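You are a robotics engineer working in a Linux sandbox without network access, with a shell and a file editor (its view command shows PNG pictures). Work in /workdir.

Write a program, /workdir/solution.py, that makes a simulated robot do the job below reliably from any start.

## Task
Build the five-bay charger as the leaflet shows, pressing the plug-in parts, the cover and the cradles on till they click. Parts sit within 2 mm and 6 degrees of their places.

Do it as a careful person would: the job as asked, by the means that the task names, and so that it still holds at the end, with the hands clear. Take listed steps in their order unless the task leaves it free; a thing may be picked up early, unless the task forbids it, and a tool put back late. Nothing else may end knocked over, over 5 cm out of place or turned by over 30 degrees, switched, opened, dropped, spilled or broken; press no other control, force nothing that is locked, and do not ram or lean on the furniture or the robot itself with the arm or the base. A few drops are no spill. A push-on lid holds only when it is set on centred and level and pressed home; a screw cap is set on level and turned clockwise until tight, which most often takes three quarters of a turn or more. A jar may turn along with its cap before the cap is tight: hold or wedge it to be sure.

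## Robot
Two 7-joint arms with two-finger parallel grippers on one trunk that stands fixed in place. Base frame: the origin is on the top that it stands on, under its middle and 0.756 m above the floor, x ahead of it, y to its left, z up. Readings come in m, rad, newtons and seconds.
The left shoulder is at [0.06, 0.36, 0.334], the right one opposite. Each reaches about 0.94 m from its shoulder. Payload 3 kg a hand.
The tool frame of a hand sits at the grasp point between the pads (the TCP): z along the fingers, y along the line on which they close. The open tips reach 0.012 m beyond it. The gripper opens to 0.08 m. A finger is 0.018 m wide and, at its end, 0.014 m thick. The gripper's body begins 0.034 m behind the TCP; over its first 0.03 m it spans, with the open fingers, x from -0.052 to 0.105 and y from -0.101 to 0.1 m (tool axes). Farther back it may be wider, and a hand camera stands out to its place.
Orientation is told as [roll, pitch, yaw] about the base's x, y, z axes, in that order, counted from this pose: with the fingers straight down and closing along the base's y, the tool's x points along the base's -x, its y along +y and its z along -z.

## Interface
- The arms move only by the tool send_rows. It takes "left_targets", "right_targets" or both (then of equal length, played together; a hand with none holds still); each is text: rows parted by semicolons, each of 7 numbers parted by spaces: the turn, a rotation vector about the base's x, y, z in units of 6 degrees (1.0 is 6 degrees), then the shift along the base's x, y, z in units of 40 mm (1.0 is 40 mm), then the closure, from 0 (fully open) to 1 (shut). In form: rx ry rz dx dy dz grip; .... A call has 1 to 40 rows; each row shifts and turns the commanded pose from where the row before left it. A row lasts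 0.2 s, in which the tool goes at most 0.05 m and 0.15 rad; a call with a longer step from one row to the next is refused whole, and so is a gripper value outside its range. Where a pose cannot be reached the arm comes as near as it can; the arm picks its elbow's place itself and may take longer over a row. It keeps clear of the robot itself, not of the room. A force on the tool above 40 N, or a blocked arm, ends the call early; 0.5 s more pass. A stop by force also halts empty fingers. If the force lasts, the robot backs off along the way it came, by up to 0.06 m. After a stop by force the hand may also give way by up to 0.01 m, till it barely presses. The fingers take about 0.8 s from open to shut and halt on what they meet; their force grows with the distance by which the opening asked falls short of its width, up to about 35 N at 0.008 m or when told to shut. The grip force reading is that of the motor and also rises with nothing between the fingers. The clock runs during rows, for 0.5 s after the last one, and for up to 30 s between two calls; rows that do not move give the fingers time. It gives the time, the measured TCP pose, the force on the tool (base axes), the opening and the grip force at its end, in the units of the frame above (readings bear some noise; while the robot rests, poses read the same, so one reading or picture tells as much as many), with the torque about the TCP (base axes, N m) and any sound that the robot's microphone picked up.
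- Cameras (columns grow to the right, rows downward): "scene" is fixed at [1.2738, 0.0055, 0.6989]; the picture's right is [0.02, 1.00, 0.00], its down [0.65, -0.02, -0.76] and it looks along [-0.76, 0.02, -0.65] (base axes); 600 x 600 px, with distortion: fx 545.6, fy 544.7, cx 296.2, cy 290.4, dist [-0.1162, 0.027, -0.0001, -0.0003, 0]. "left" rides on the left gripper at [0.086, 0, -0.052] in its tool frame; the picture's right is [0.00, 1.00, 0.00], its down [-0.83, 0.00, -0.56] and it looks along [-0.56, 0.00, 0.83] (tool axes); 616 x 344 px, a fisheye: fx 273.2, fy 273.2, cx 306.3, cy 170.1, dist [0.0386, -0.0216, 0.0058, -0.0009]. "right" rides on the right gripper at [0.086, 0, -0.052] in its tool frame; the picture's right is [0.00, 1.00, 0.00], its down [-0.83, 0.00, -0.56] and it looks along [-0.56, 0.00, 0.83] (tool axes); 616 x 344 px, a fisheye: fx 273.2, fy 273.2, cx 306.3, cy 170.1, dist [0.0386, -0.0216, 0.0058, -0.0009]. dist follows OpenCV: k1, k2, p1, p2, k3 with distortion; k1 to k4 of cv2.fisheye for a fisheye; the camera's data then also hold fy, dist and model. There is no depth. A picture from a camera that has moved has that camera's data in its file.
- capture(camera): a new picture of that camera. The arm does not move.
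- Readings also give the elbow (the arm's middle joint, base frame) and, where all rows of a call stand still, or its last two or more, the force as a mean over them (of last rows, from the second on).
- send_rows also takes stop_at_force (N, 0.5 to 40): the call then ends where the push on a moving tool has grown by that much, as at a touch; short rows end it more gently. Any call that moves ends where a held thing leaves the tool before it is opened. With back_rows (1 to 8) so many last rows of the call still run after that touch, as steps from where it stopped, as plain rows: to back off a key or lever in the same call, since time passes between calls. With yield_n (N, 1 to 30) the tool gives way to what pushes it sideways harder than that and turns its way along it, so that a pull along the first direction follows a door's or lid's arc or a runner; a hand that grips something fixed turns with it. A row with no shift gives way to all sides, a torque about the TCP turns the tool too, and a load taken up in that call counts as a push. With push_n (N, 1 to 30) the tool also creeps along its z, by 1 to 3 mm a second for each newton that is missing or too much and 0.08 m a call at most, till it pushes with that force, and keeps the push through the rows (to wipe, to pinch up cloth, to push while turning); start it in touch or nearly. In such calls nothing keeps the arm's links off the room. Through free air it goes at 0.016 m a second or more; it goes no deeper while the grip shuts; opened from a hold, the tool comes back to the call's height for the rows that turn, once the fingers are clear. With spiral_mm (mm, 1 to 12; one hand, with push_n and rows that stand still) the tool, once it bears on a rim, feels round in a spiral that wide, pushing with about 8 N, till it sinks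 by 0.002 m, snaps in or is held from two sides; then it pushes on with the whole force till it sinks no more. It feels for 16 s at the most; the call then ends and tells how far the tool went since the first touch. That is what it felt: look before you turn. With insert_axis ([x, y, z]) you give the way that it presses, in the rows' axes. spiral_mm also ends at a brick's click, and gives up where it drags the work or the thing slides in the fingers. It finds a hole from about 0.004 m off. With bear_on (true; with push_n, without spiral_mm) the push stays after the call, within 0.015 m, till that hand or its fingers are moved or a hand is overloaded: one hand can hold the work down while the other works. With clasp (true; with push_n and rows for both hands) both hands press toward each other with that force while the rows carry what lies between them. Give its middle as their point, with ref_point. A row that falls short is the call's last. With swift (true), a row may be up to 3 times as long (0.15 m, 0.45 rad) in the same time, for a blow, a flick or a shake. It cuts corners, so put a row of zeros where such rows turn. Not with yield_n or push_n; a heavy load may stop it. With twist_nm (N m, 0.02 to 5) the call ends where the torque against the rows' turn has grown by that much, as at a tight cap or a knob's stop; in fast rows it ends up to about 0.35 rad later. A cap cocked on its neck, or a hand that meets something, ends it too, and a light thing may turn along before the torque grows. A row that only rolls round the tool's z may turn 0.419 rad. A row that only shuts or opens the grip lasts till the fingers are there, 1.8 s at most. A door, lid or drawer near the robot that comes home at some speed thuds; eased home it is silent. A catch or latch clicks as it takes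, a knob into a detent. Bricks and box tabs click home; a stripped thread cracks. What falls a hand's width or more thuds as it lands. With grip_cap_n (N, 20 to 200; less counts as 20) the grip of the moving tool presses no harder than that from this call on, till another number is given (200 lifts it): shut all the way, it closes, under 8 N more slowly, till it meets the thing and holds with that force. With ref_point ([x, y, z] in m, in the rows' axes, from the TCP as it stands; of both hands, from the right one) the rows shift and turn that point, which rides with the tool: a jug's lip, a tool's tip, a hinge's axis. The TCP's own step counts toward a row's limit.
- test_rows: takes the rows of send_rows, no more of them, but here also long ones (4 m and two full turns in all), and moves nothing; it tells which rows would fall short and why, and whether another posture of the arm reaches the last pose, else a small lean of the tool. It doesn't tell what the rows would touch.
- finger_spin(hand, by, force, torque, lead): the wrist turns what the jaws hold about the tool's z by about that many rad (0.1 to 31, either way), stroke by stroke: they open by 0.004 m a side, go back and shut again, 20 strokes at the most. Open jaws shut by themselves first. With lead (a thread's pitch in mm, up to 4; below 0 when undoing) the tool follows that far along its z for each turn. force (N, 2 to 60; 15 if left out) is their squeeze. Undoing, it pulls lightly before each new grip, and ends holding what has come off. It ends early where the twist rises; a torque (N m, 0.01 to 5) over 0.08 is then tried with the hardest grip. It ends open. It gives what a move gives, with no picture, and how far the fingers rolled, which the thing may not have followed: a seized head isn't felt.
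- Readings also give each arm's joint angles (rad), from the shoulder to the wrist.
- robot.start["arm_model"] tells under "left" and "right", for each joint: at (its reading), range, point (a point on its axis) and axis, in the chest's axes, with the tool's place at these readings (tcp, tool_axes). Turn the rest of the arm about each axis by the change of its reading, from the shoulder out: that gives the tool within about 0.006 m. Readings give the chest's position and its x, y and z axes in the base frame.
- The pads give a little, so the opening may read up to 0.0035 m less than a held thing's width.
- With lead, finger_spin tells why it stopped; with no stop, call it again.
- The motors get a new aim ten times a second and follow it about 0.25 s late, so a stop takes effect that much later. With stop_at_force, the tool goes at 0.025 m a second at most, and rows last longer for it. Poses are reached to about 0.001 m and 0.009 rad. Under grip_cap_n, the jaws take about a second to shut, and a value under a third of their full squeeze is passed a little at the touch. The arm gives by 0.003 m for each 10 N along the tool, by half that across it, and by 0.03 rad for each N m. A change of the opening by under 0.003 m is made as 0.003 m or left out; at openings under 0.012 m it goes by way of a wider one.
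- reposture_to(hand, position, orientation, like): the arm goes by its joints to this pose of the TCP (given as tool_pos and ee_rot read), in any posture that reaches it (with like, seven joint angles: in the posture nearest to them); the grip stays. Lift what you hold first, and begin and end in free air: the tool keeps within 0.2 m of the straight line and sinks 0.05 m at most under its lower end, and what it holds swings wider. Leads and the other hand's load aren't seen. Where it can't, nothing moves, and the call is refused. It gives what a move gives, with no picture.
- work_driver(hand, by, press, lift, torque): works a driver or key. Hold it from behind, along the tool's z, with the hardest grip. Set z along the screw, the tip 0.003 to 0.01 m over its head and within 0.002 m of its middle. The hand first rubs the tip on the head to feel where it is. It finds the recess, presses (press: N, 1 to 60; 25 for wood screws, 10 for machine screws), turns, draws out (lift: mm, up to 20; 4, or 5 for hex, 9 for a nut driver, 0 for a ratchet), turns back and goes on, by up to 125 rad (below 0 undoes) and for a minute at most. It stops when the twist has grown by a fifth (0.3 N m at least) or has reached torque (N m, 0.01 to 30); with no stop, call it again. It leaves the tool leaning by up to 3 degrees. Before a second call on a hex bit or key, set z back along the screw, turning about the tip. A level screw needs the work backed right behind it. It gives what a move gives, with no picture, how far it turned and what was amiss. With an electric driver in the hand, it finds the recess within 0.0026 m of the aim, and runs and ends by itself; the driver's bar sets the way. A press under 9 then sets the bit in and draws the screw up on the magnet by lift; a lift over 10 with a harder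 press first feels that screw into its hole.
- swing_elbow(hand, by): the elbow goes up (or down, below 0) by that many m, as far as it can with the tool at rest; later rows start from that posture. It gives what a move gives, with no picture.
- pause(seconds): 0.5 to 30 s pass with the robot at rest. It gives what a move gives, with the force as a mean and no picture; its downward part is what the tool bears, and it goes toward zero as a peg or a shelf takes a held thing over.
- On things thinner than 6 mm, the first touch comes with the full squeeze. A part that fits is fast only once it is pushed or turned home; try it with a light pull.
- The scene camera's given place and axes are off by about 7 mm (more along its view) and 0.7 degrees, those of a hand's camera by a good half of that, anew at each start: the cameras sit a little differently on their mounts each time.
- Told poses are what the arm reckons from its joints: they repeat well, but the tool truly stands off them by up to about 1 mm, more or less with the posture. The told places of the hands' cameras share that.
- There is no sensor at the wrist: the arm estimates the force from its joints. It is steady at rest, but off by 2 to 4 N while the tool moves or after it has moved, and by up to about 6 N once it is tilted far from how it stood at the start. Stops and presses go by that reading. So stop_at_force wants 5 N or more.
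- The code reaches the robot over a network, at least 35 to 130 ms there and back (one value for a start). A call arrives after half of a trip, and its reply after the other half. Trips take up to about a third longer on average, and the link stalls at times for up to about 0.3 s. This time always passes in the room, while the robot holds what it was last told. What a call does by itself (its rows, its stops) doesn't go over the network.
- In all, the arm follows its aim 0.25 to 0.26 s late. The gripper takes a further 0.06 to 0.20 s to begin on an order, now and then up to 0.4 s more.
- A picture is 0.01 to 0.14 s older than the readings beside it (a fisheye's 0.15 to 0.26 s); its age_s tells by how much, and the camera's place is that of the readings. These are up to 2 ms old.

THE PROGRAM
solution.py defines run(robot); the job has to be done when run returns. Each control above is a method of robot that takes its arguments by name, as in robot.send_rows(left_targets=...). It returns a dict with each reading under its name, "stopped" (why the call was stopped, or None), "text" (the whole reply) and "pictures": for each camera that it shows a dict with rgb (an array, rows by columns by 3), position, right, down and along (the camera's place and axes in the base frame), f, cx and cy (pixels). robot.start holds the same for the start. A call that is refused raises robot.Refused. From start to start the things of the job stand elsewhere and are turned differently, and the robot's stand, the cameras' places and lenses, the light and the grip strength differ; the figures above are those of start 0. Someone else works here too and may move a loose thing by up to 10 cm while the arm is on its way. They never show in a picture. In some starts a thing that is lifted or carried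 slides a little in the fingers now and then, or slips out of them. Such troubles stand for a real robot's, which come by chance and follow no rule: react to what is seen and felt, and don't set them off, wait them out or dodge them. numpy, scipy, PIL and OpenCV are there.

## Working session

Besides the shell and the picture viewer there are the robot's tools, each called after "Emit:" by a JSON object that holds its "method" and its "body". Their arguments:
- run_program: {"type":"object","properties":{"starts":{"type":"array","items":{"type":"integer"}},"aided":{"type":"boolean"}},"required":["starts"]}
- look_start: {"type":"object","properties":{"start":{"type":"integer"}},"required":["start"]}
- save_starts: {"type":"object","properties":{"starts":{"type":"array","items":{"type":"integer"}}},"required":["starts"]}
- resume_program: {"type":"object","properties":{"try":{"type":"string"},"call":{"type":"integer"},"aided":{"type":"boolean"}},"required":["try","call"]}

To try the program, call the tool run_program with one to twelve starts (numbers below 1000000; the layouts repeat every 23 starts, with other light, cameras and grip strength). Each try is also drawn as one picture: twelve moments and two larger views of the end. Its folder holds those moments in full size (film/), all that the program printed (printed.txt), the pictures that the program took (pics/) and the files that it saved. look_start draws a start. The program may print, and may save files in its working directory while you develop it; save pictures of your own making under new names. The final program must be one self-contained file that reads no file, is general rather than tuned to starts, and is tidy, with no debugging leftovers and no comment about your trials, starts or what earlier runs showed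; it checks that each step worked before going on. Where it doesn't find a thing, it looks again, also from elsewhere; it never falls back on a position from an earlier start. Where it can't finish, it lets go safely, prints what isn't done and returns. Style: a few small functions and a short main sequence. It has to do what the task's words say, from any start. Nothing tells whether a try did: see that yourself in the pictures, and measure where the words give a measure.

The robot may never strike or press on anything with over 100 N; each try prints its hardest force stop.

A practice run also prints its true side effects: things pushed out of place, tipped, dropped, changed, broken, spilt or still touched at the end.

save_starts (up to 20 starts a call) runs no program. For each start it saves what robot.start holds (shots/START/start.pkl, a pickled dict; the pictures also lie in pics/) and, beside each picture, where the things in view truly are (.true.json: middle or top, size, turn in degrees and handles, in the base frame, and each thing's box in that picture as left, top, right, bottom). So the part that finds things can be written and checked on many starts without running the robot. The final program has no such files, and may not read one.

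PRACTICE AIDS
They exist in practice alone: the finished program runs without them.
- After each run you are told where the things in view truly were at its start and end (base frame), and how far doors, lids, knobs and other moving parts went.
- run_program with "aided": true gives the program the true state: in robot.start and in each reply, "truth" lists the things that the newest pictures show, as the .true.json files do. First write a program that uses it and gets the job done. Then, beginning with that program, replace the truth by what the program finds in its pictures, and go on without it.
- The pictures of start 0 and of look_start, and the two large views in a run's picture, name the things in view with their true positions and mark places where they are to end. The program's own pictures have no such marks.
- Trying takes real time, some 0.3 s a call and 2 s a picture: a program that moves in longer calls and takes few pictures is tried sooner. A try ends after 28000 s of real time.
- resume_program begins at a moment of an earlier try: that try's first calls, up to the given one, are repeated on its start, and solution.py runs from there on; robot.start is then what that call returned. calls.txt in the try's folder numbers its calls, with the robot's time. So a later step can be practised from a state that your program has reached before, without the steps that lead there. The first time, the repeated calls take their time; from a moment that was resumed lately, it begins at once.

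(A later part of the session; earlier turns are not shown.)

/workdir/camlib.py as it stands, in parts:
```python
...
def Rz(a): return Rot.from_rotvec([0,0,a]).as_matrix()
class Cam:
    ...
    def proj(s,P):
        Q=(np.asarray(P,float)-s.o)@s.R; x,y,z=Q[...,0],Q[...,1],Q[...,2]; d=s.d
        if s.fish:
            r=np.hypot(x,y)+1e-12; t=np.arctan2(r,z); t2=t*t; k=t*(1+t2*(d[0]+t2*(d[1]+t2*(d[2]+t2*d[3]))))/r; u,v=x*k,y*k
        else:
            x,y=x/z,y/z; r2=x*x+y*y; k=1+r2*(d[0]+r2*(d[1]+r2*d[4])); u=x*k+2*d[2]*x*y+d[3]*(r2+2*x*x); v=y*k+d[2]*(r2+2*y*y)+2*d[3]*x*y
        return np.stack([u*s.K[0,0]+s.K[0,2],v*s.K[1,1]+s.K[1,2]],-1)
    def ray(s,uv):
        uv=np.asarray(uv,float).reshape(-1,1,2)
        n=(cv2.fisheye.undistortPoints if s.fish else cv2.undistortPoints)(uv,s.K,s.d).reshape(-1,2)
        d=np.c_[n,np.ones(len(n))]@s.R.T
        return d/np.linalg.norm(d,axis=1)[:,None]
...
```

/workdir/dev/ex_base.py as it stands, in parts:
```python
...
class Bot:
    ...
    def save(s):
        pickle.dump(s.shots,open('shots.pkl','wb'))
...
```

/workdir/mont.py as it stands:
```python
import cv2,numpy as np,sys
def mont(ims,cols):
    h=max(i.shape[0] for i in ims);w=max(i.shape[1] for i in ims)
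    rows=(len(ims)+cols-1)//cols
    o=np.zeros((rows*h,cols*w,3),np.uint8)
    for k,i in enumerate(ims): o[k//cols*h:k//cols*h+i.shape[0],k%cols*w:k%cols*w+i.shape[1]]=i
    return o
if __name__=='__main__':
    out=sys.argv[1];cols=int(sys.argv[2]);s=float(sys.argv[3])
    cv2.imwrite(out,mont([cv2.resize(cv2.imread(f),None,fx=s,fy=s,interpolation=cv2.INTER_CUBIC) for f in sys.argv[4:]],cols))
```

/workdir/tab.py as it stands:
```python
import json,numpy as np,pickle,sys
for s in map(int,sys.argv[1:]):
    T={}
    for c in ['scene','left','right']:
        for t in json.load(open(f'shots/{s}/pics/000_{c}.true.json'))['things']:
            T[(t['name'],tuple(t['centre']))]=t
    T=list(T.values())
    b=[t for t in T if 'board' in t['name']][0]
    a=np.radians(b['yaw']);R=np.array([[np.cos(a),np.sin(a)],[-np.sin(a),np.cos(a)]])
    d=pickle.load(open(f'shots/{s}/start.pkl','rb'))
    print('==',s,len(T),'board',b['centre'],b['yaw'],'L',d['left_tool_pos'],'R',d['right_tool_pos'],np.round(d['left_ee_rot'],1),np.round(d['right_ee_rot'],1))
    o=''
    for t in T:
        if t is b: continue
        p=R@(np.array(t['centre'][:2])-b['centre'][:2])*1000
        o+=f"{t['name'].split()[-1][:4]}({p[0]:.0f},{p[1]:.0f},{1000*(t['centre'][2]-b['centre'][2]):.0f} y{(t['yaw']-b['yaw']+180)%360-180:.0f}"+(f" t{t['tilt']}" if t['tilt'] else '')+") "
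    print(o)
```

View /workdir/v/a.png

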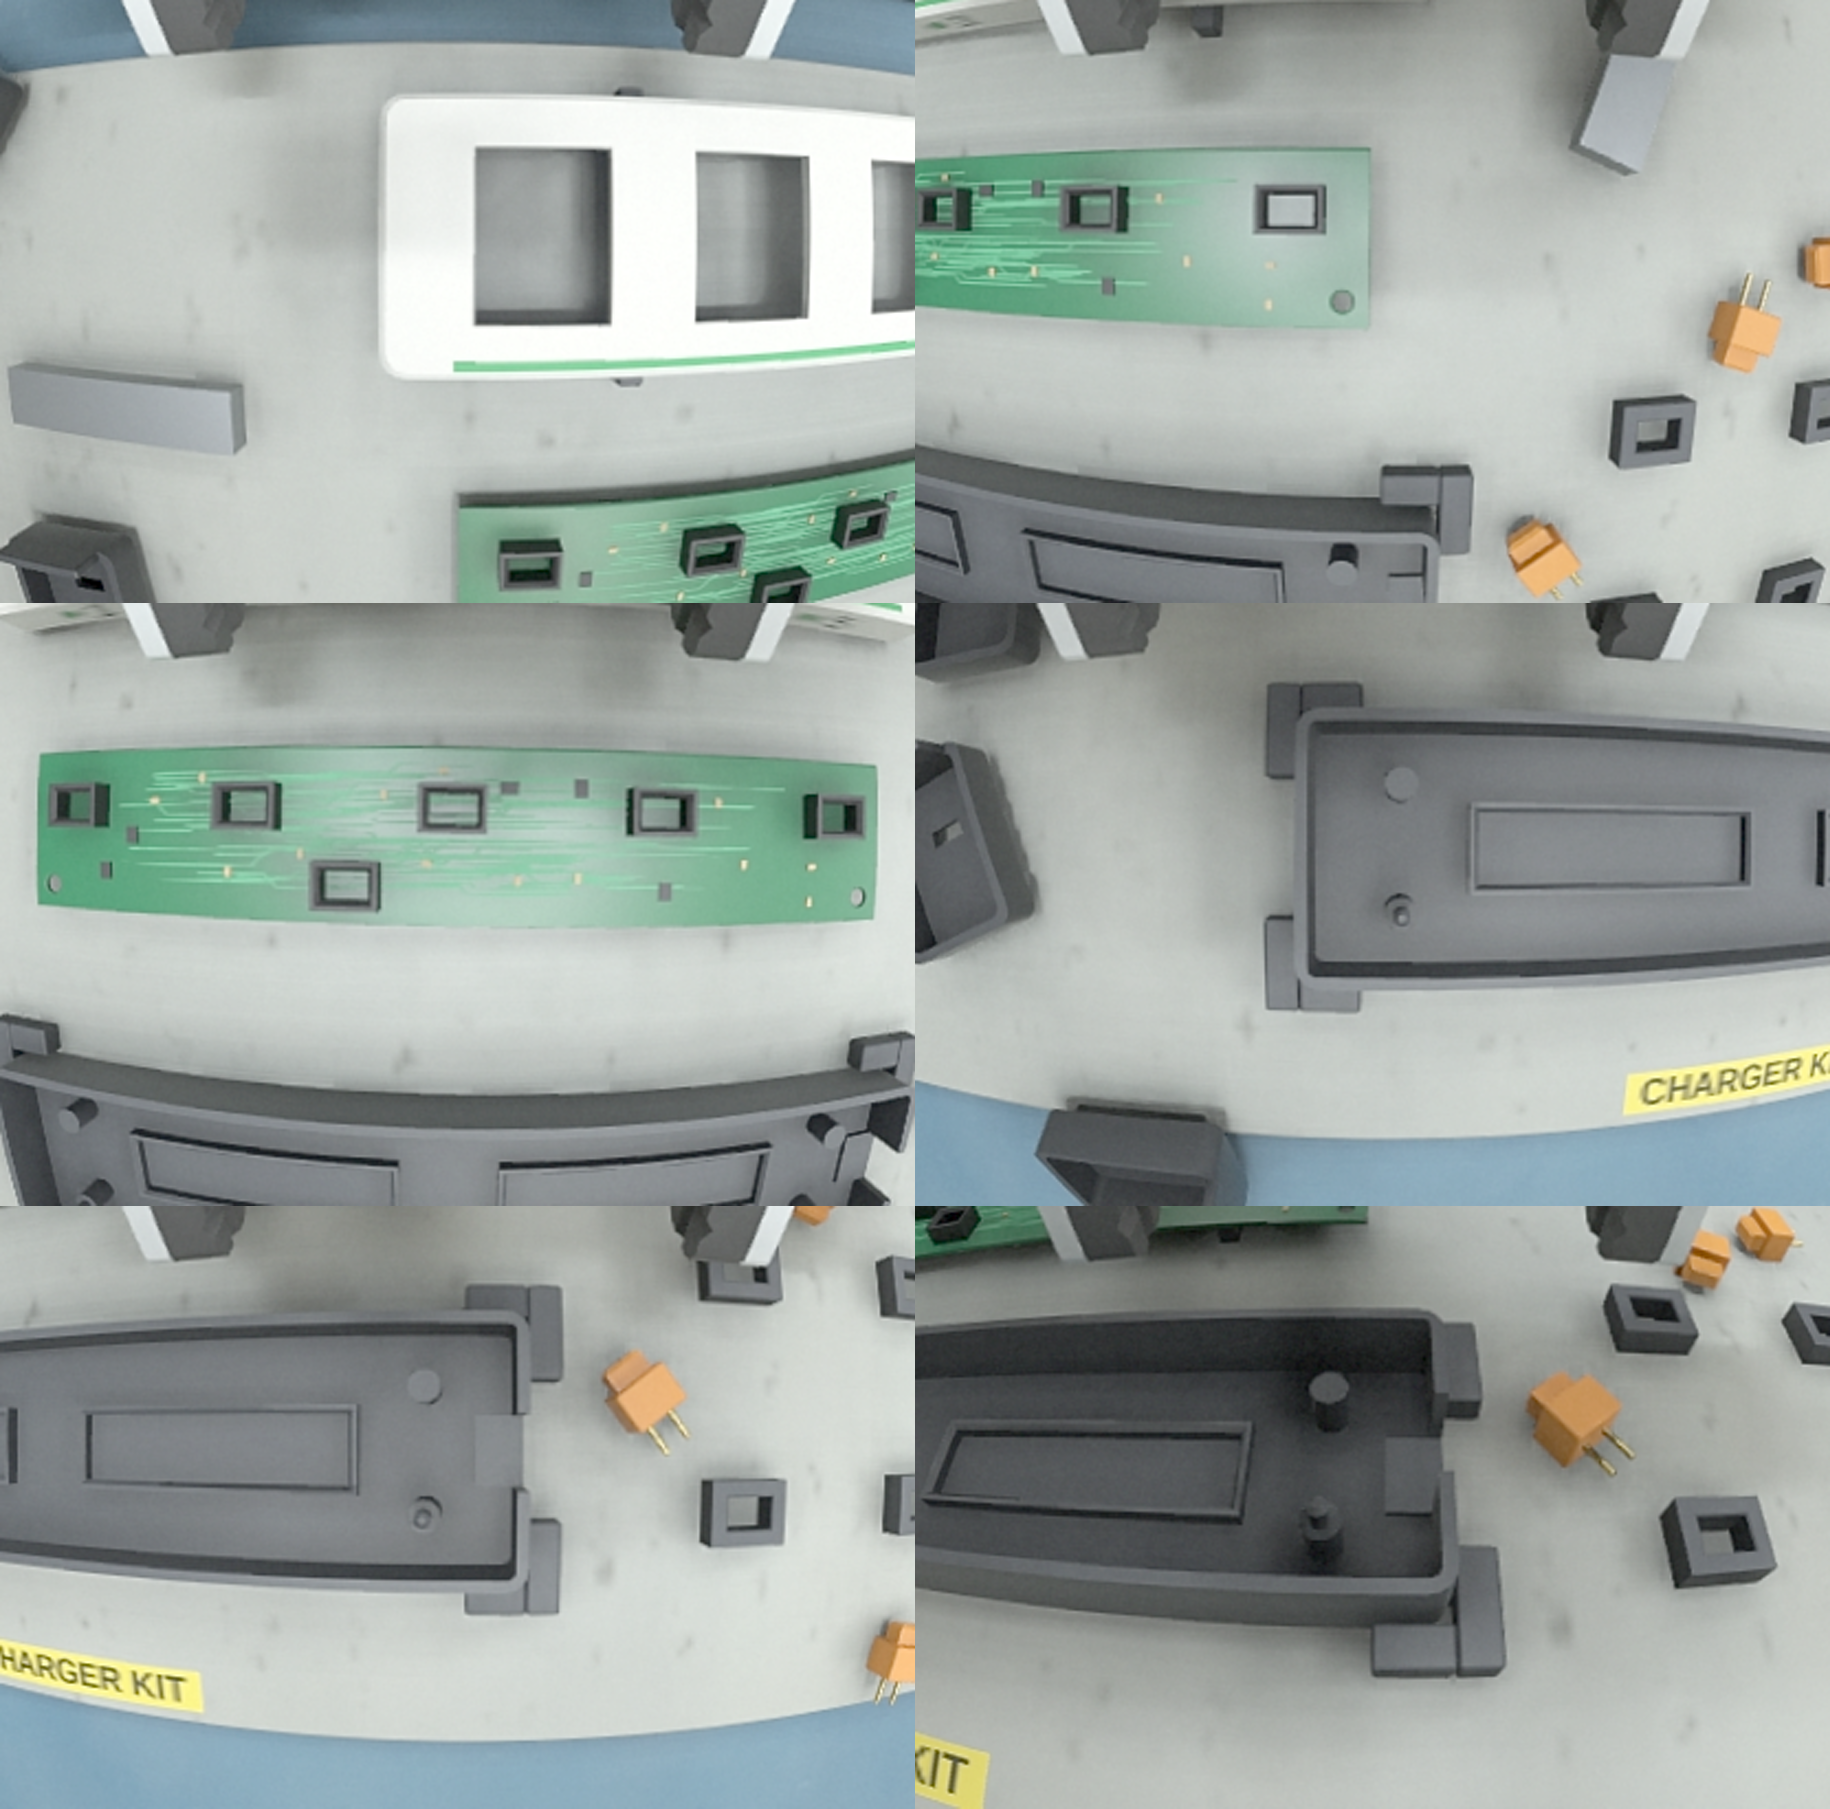

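```bash
cd /workdir; python3 - <<'E'
import pickle,cv2,numpy as np
from mont import mont
S=pickle.load(open('runs/005_start19/shots.pkl','rb'))
G=lambda i:(255*(i/255.)**.55).astype(np.uint8)
ims=[G(r['pictures'][c]['rgb'][::-1,::-1,::-1]) for t,c,r in S if c=='left']
up=lambda i,s:cv2.resize(i,None,fx=s,fy=s,interpolation=cv2.INTER_CUBIC)
cr=lambda i,r:cv2.resize(ims[i][173-r:173+r,309-r:309+r],(330,330),interpolation=cv2.INTER_CUBIC)
cv2.imwrite('v/a.png',mont([cr(i,48) for i in range(31,37)]+[cr(i,85) for i in range(37,43)]+[cr(i,42) for i in range(43,55)],6))
cv2.imwrite('v/b.png',mont([up(ims[i][70:300,100:516],2.2) for i in (19,21,23,27,28,29)],2))
E
```

```text
(no output)
```

View /workdir/v/a.png

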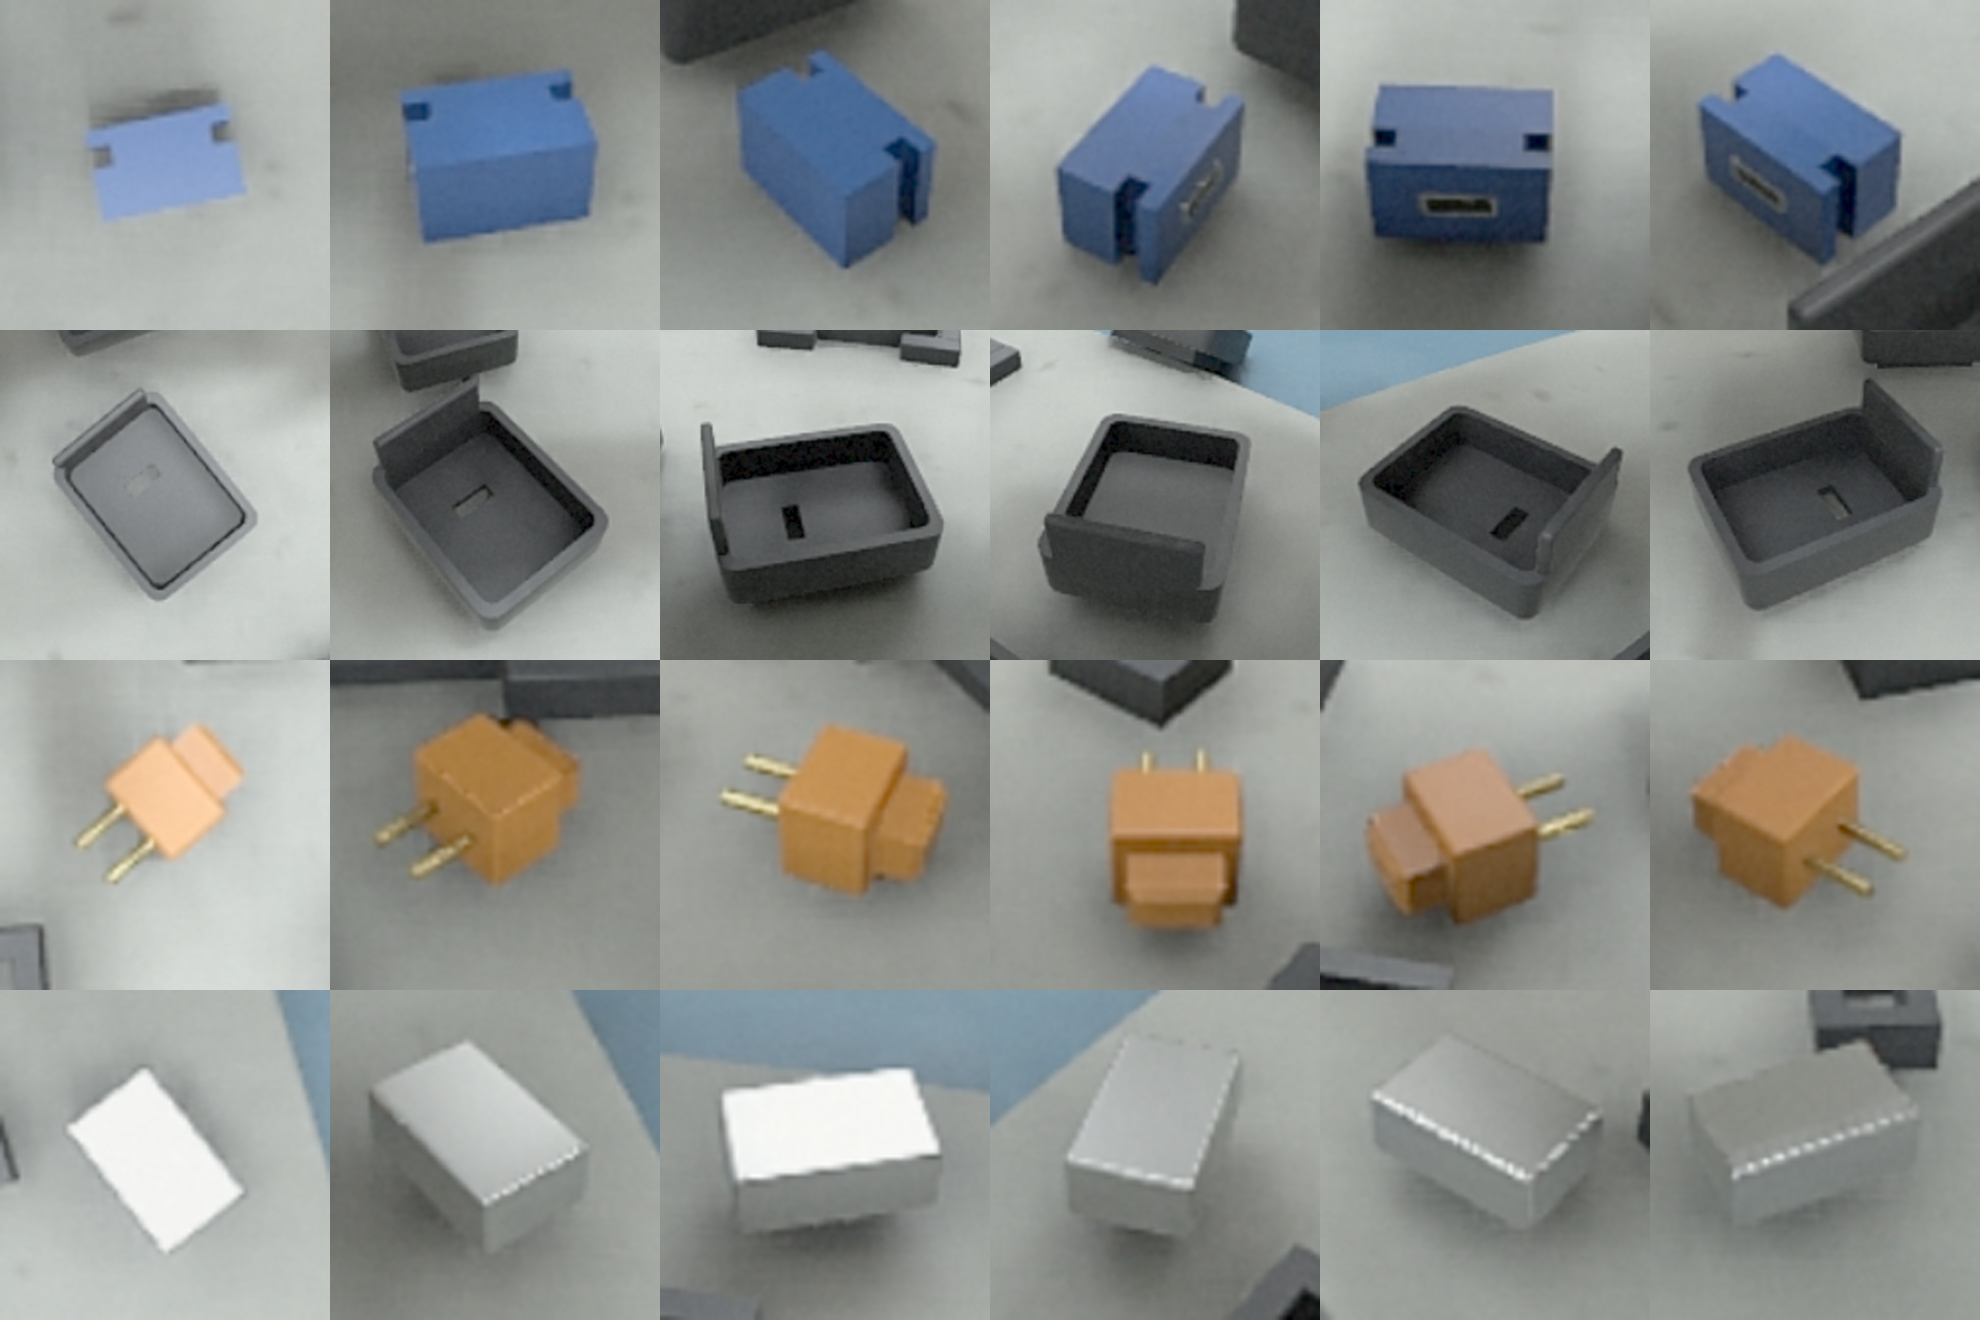

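View /workdir/v/b.png

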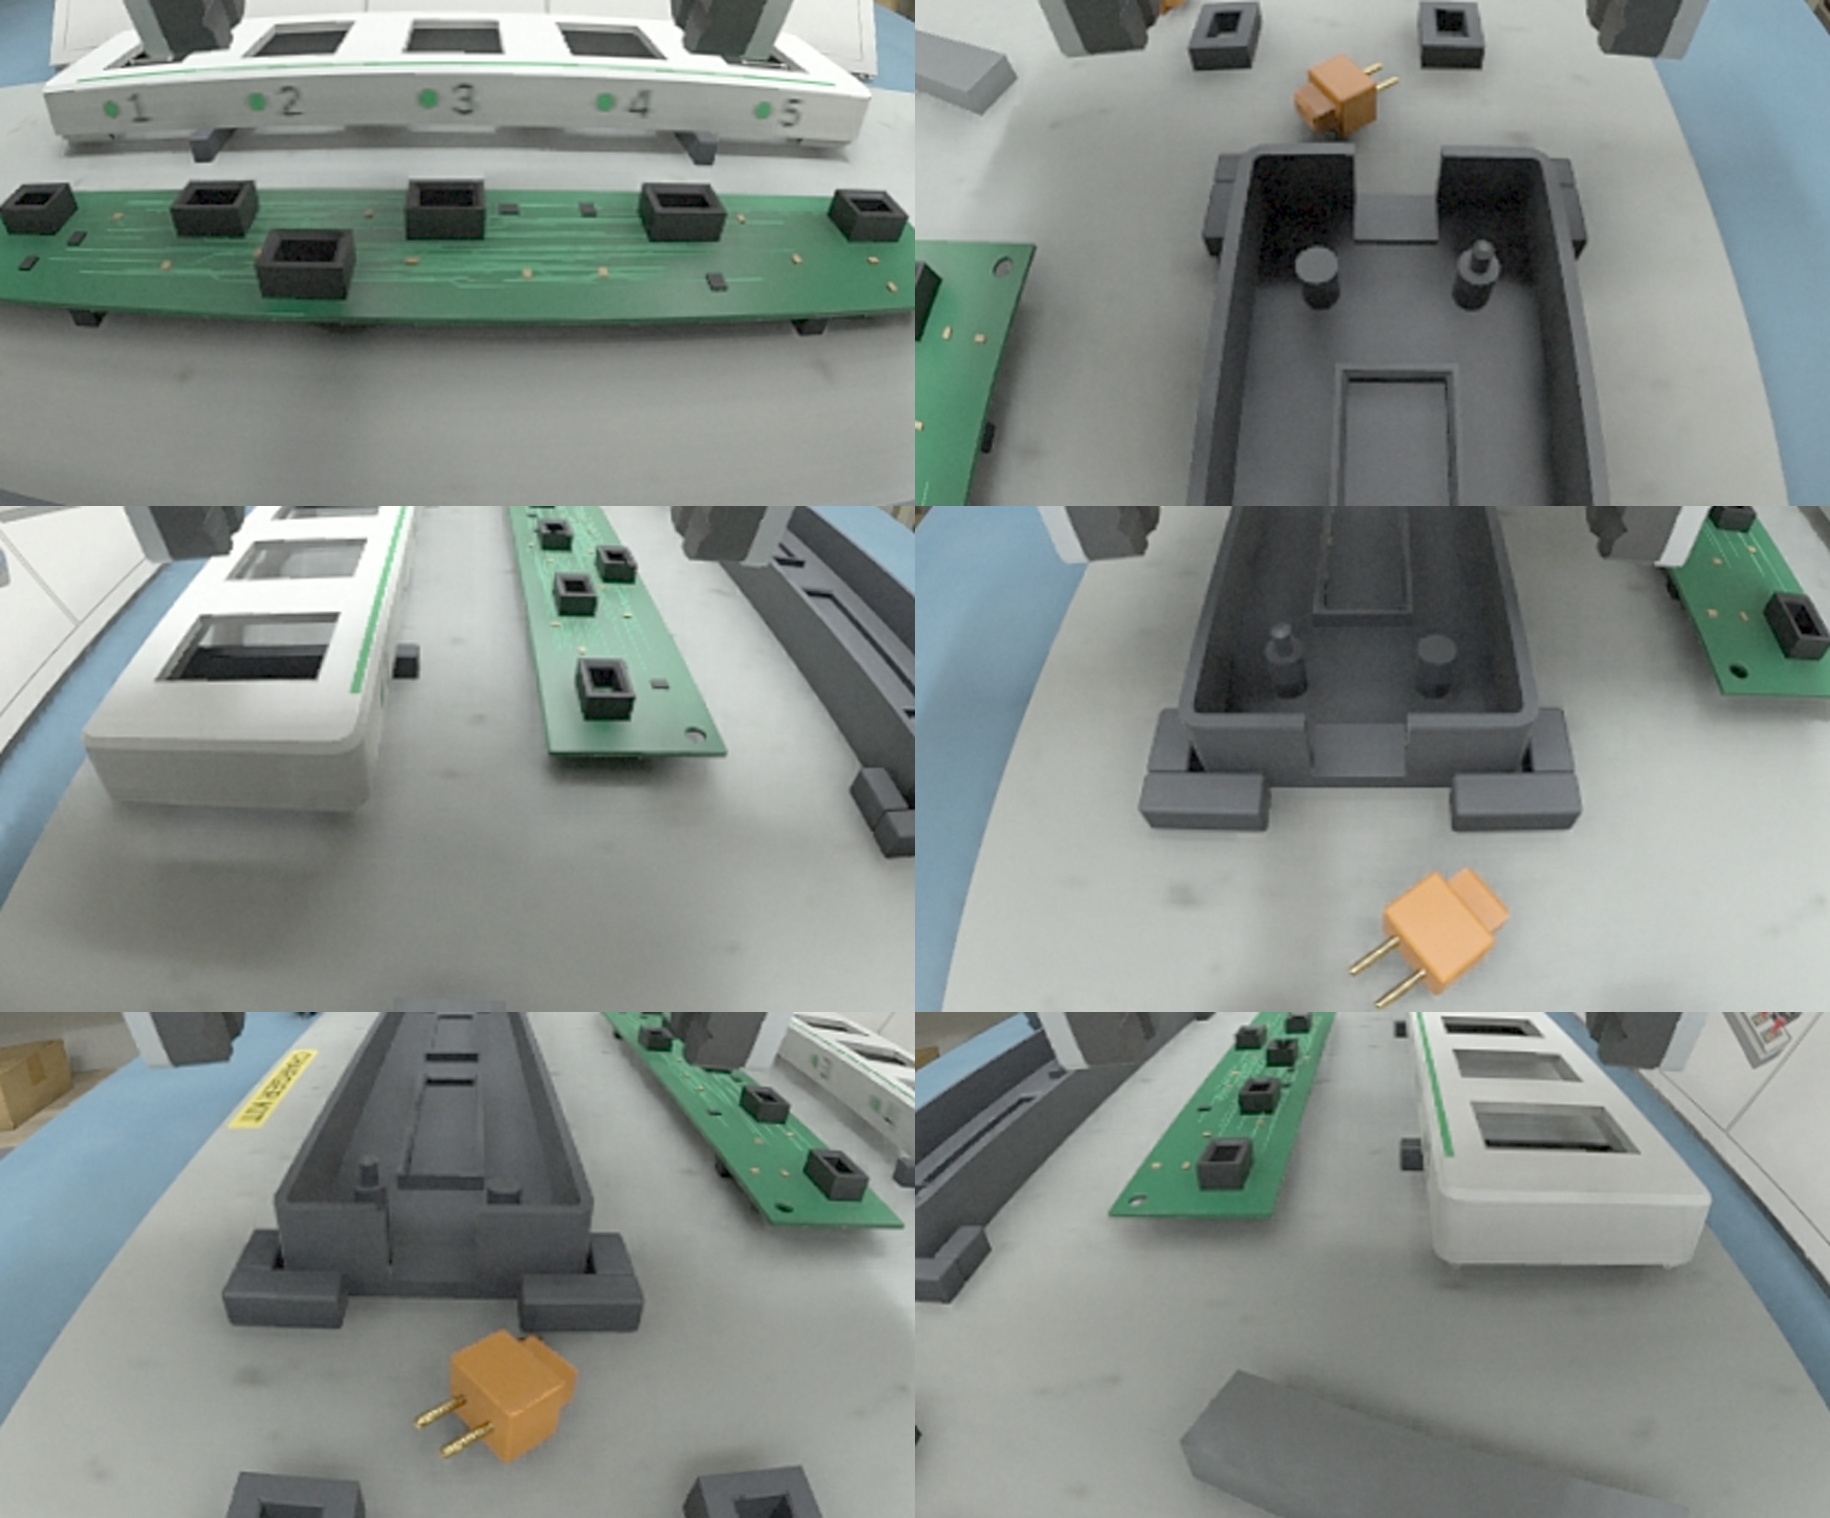

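View /workdir/runs/005_start19/film.png

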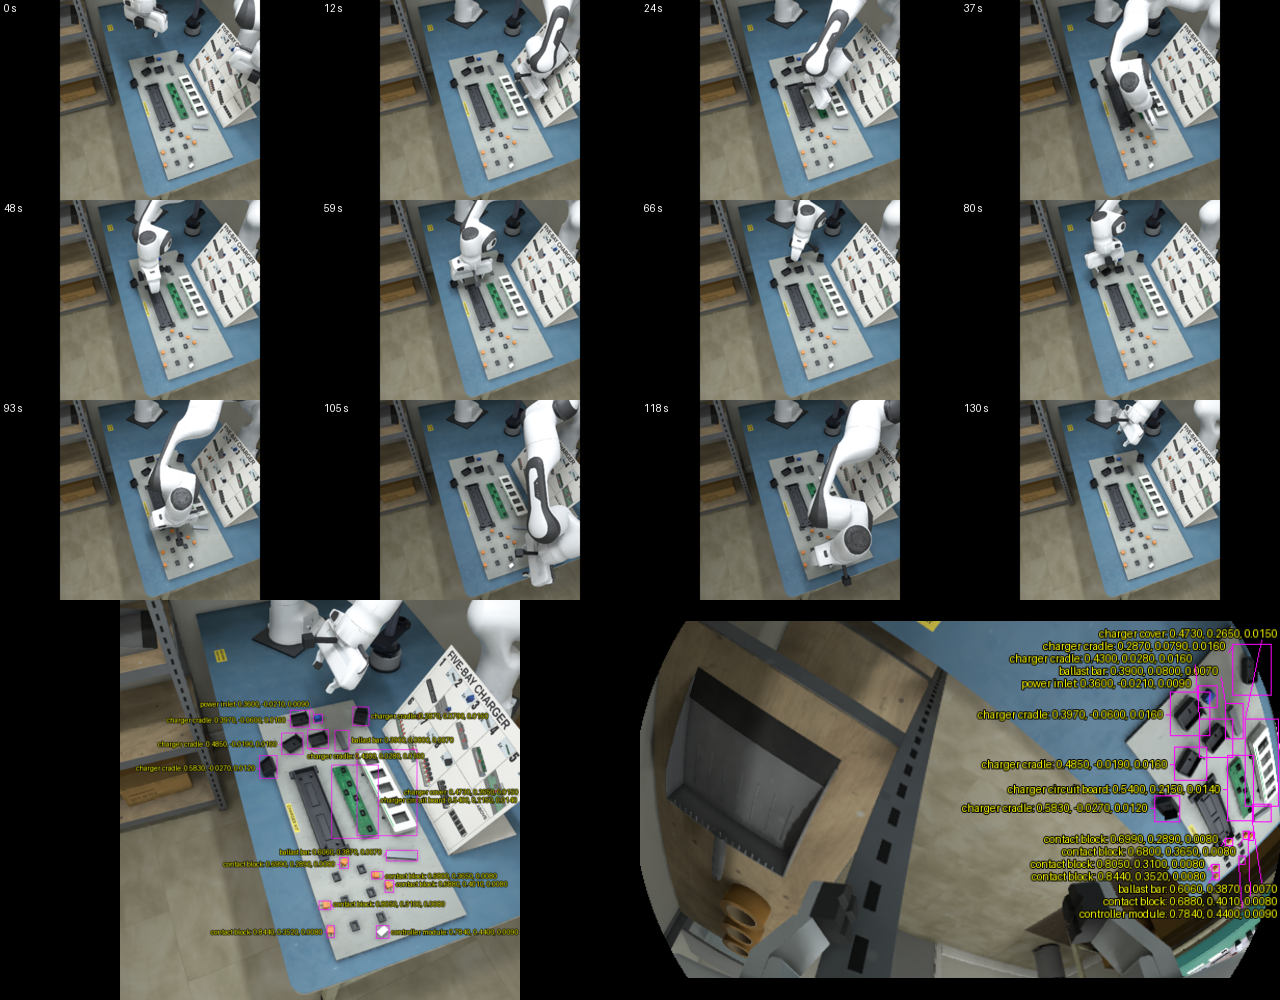

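```bash
cd /workdir
python3 - <<'E'
from camlib import *
from mont import mont
R0=np.diag([-1.,1,-1]);ims=[]
for s in range(8):
    d=pickle.load(open(f'shots/{s}/start.pkl','rb'))
    for h in ('left','right'):
        c=Cam(d['pictures'][h]); R=Rot.from_euler('xyz',d[h+'_ee_rot']).as_matrix()@R0
        print(s,h,np.round(R.T@(c.o-d[h+'_tool_pos'])*1000,1),np.round((R.T@c.R).T.ravel(),4))
        ims.append(c.rgb[230:330,150:470,::-1])
cv2.imwrite('v/a.png',cv2.resize(mont(ims,2),None,fx=1.5,fy=1.5))
E
```

```text
0 left [ 86.9   0.8 -52.7] [ 7.000e-04  1.000e+00  4.000e-04 -8.266e-01  8.000e-04 -5.627e-01
 -5.627e-01  1.000e-04  8.266e-01]
0 right [ 85.6  -1.4 -51.8] [ 8.000e-04  1.000e+00  1.400e-03 -8.269e-01  1.400e-03 -5.624e-01
 -5.624e-01 -7.000e-04  8.269e-01]
1 left [ 87.8   0.5 -52.3] [ 8.000e-04  1.000e+00  1.500e-03 -8.265e-01  1.500e-03 -5.629e-01
 -5.629e-01 -8.000e-04  8.265e-01]
1 right [ 85.6  -1.5 -51.8] [ 2.100e-03  1.000e+00  2.000e-03 -8.267e-01  2.900e-03 -5.626e-01
 -5.626e-01 -5.000e-04  8.267e-01]
2 left [ 86.8   0.5 -52.7] [ 0.0018  1.      0.0025 -0.826   0.0029 -0.5636 -0.5636 -0.001   0.826 ]
2 right [ 85.6  -1.4 -51.6] [ 1.100e-03  1.000e+00  1.500e-03 -8.260e-01  1.800e-03 -5.637e-01
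 -5.637e-01 -7.000e-04  8.260e-01]
3 left [ 86.6   0.7 -52.9] [-1.000e-04  1.000e+00 -1.000e-04 -8.274e-01 -1.000e-04 -5.616e-01
 -5.616e-01  0.000e+00  8.274e-01]
3 right [ 85.6  -1.5 -52.1] [-2.000e-04  1.000e+00 -1.000e-04 -8.278e-01 -2.000e-04 -5.610e-01
 -5.610e-01 -1.000e-04  8.278e-01]
4 left [ 86.9   0.5 -53. ] [ 1.300e-03  1.000e+00  2.000e-03 -8.270e-01  2.100e-03 -5.622e-01
 -5.622e-01 -9.000e-04  8.270e-01]
4 right [ 85.7  -1.3 -51.9] [ 4.000e-04  1.000e+00  1.200e-03 -8.273e-01  1.000e-03 -5.618e-01
 -5.618e-01 -7.000e-04  8.273e-01]
5 left [ 86.4   0.4 -52.7] [-5.000e-04  1.000e+00  7.000e-04 -8.269e-01  0.000e+00 -5.624e-01
 -5.624e-01 -8.000e-04  8.269e-01]
5 right [ 85.9  -1.4 -51.7] [-2.000e-04  1.000e+00 -2.000e-04 -8.265e-01 -2.000e-04 -5.630e-01
 -5.630e-01  1.000e-04  8.265e-01]
6 left [ 86.4   0.5 -52.8] [-3.100e-03  1.000e+00 -5.000e-04 -8.269e-01 -2.900e-03 -5.623e-01
 -5.623e-01 -1.400e-03  8.269e-01]
6 right [ 85.4  -1.3 -51.8] [-2.700e-03  1.000e+00  5.000e-04 -8.272e-01 -1.900e-03 -5.620e-01
 -5.620e-01 -1.900e-03  8.272e-01]
7 left [ 86.4   0.6 -52.9] [-3.000e-04  1.000e+00 -4.000e-04 -8.273e-01 -5.000e-04 -5.618e-01
 -5.618e-01  1.000e-04  8.273e-01]
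7 right [ 85.7  -1.4 -51.8] [ 1.000e-04  1.000e+00  6.000e-04 -8.266e-01  5.000e-04 -5.627e-01
 -5.627e-01 -4.000e-04  8.266e-01]
```

View /workdir/v/a.png

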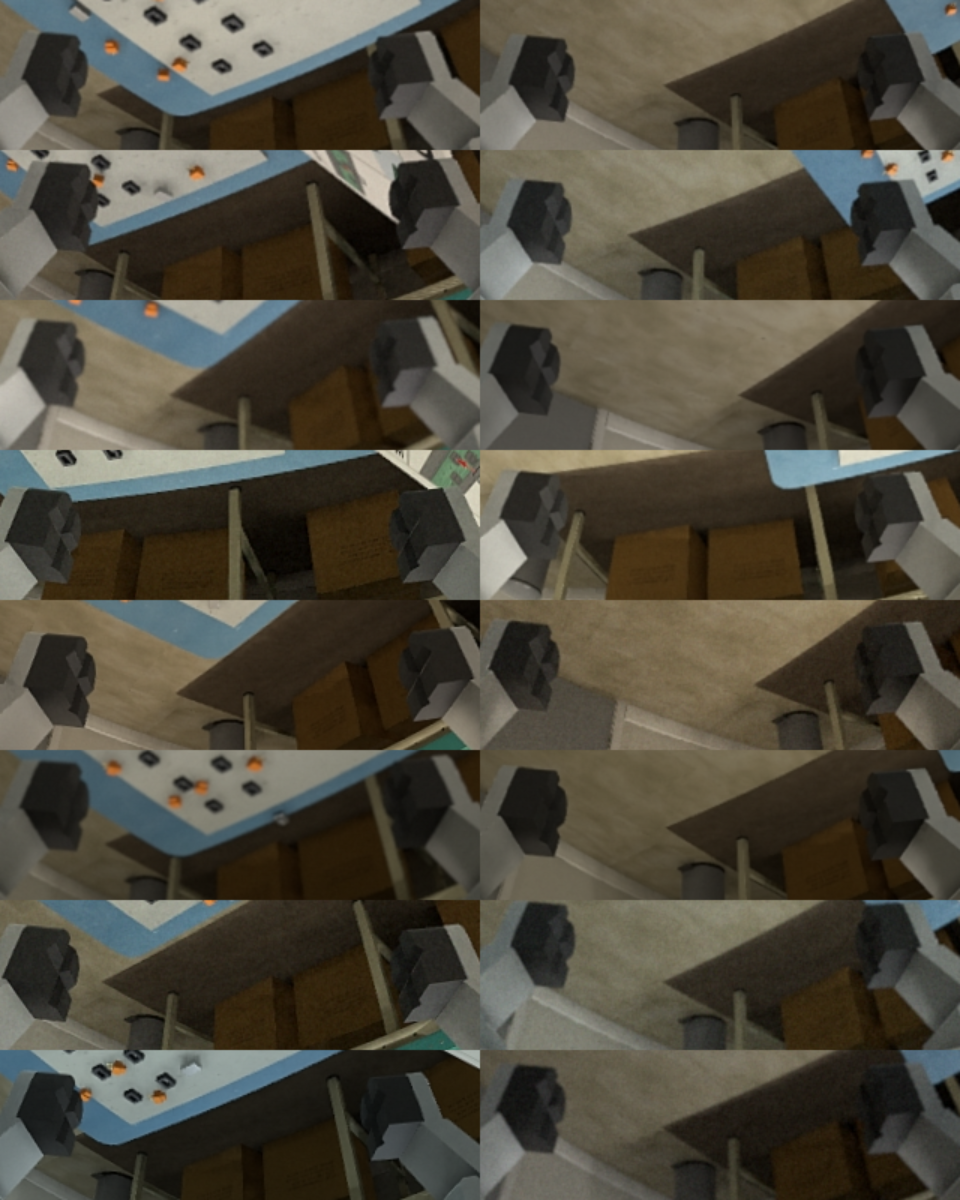

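```bash
cd /workdir; cat > dev/sfm.py <<'E'
# plane-based photometric calibration of a run's hand camera (development only)
import sys; sys.path.insert(0,'/workdir')
from camlib import *
from scipy.optimize import least_squares
S=pickle.load(open('/workdir/runs/005_start19/shots.pkl','rb'))
C=[Cam(r['pictures'][c]) for t,c,r in S]
o=np.array([.54,.215,.002]); Rk=Rz(np.radians(53))
sift=cv2.SIFT_create(contrastThreshold=.015)
F=[]
for c in C:
    g=cv2.resize((255*(c.rgb.mean(2)/255)**.6).astype(np.uint8),None,fx=2,fy=2,interpolation=cv2.INTER_CUBIC)
    m=np.zeros_like(g); m[:480,160:-160]=255
    k,d=sift.detectAndCompute(g,m); uv=(np.array([q.pt for q in k])-.25+.5)/2-.5
    F.append((uv,d))
M=[]
bf=cv2.BFMatcher()
for i in range(len(C)):
    for j in range(i):
        for a,b in bf.knnMatch(F[i][1],F[j][1],k=2):
            if a.distance<.7*b.distance: M.append((i,j,*F[i][0][a.queryIdx],*F[j][0][a.trainIdx]))
M=np.array(M);I=M[:,0].astype(int);J=M[:,1].astype(int)
ri=np.array([C[i].ray(m[2:4])[0]@C[i].R for i,m in zip(I,M)]);rj=np.array([C[i].ray(m[4:6])[0]@C[i].R for i,m in zip(J,M)])
Rs=np.array([c.R for c in C]);Os=np.array([c.o for c in C])*1000
def res(x,full=False):
    R=Rs@Rot.from_rotvec(x[:3]/100).as_matrix();O=Os+Rs@x[3:]
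    a=np.einsum('nij,nj->ni',R[I],ri);b=np.einsum('nij,nj->ni',R[J],rj);n=np.cross(a,b);s=np.linalg.norm(n,axis=1);d=O[J]-O[I]
    t=np.sum(np.cross(d,b)*n,1)/s**2
    e=np.sum(d*n,1)/s
    if full:return e,O[I]+a*t[:,None],s
    return e
e,P,s=res(np.zeros(6),True);k=(abs(e)<8)&(abs(P[:,2]-10)<25)&(s>.2)
I,J,ri,rj=I[k],J[k],ri[k],rj[k];print(k.sum())
x=np.zeros(6)
for f in(2,.5,.2): x=least_squares(res,x,loss='cauchy',f_scale=f).x;print(x,np.median(abs(res(x))))
np.save('/workdir/dev/m19.npy',x)
E
python3 dev/sfm.py
cat > dev/ortho.py <<'E'
import sys; sys.path.insert(0,'/workdir')
from camlib import *
from mont import mont
S=pickle.load(open('/workdir/runs/005_start19/shots.pkl','rb'))
C=[Cam(r['pictures'][c]) for t,c,r in S];x=np.load('/workdir/dev/m19.npy')
for c in C: c.o=c.o+c.R@x[3:]/1000;c.R=c.R@Rot.from_rotvec(x[:3]/100).as_matrix()
o=np.array([.54,.215,.002]); Rk=Rz(np.radians(53))
def ortho(i,x0,x1,y0,y1,z,s=5,g=10):
    X,Y=np.meshgrid(np.arange(x0,x1,1/s),np.arange(y1,y0,-1/s));P=np.stack([X,Y,X*0+z],-1)/1000@Rk.T+o
    im=cv2.remap((255*(C[i].rgb/255)**.55).astype(np.uint8)[...,::-1],C[i].proj(P).astype(np.float32),None,cv2.INTER_CUBIC)
    for x in range(x0,x1,g):
        cv2.putText(im,str(x),(int((x-x0)*s),10),0,.35,(0,0,255))
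        for y in range(y0,y1,g): cv2.circle(im,(int((x-x0)*s),int((y1-y)*s)),1,(0,0,255),-1)
    for y in range(y0,y1,g):cv2.putText(im,str(y),(0,int((y1-y)*s)),0,.35,(0,0,255))
    return im
if __name__=='__main__':
    cv2.imwrite('/workdir/v/a.png',mont([ortho(14,0,150,-140,-40,20),ortho(13,0,150,-140,-40,6),ortho(6,-40,110,-50,50,16),ortho(3,-20,130,30,130,25),ortho(55,100,400,-220,160,7,2.5,20),ortho(57,-400,-100,-220,160,0,2.5,20)][:4],2))
    cv2.imwrite('/workdir/v/b.png',mont([ortho(55,100,400,-220,160,7,2,20),ortho(57,-400,-100,-220,160,0,2,20)],2))
E
python3 dev/ortho.py
```

```text
2327
[ 0.38102498  0.38456433 -0.59471712 -1.49744035  0.76525078  0.63798079] 0.7390733591701459
[ 0.413502    0.46161018 -0.63968924 -1.62986159  0.63287243  0.84296526] 0.7400810388018043
[ 0.41284731  0.54620396 -0.63896335 -1.83305001  0.57090985  0.7547034 ] 0.7357842425548491
```

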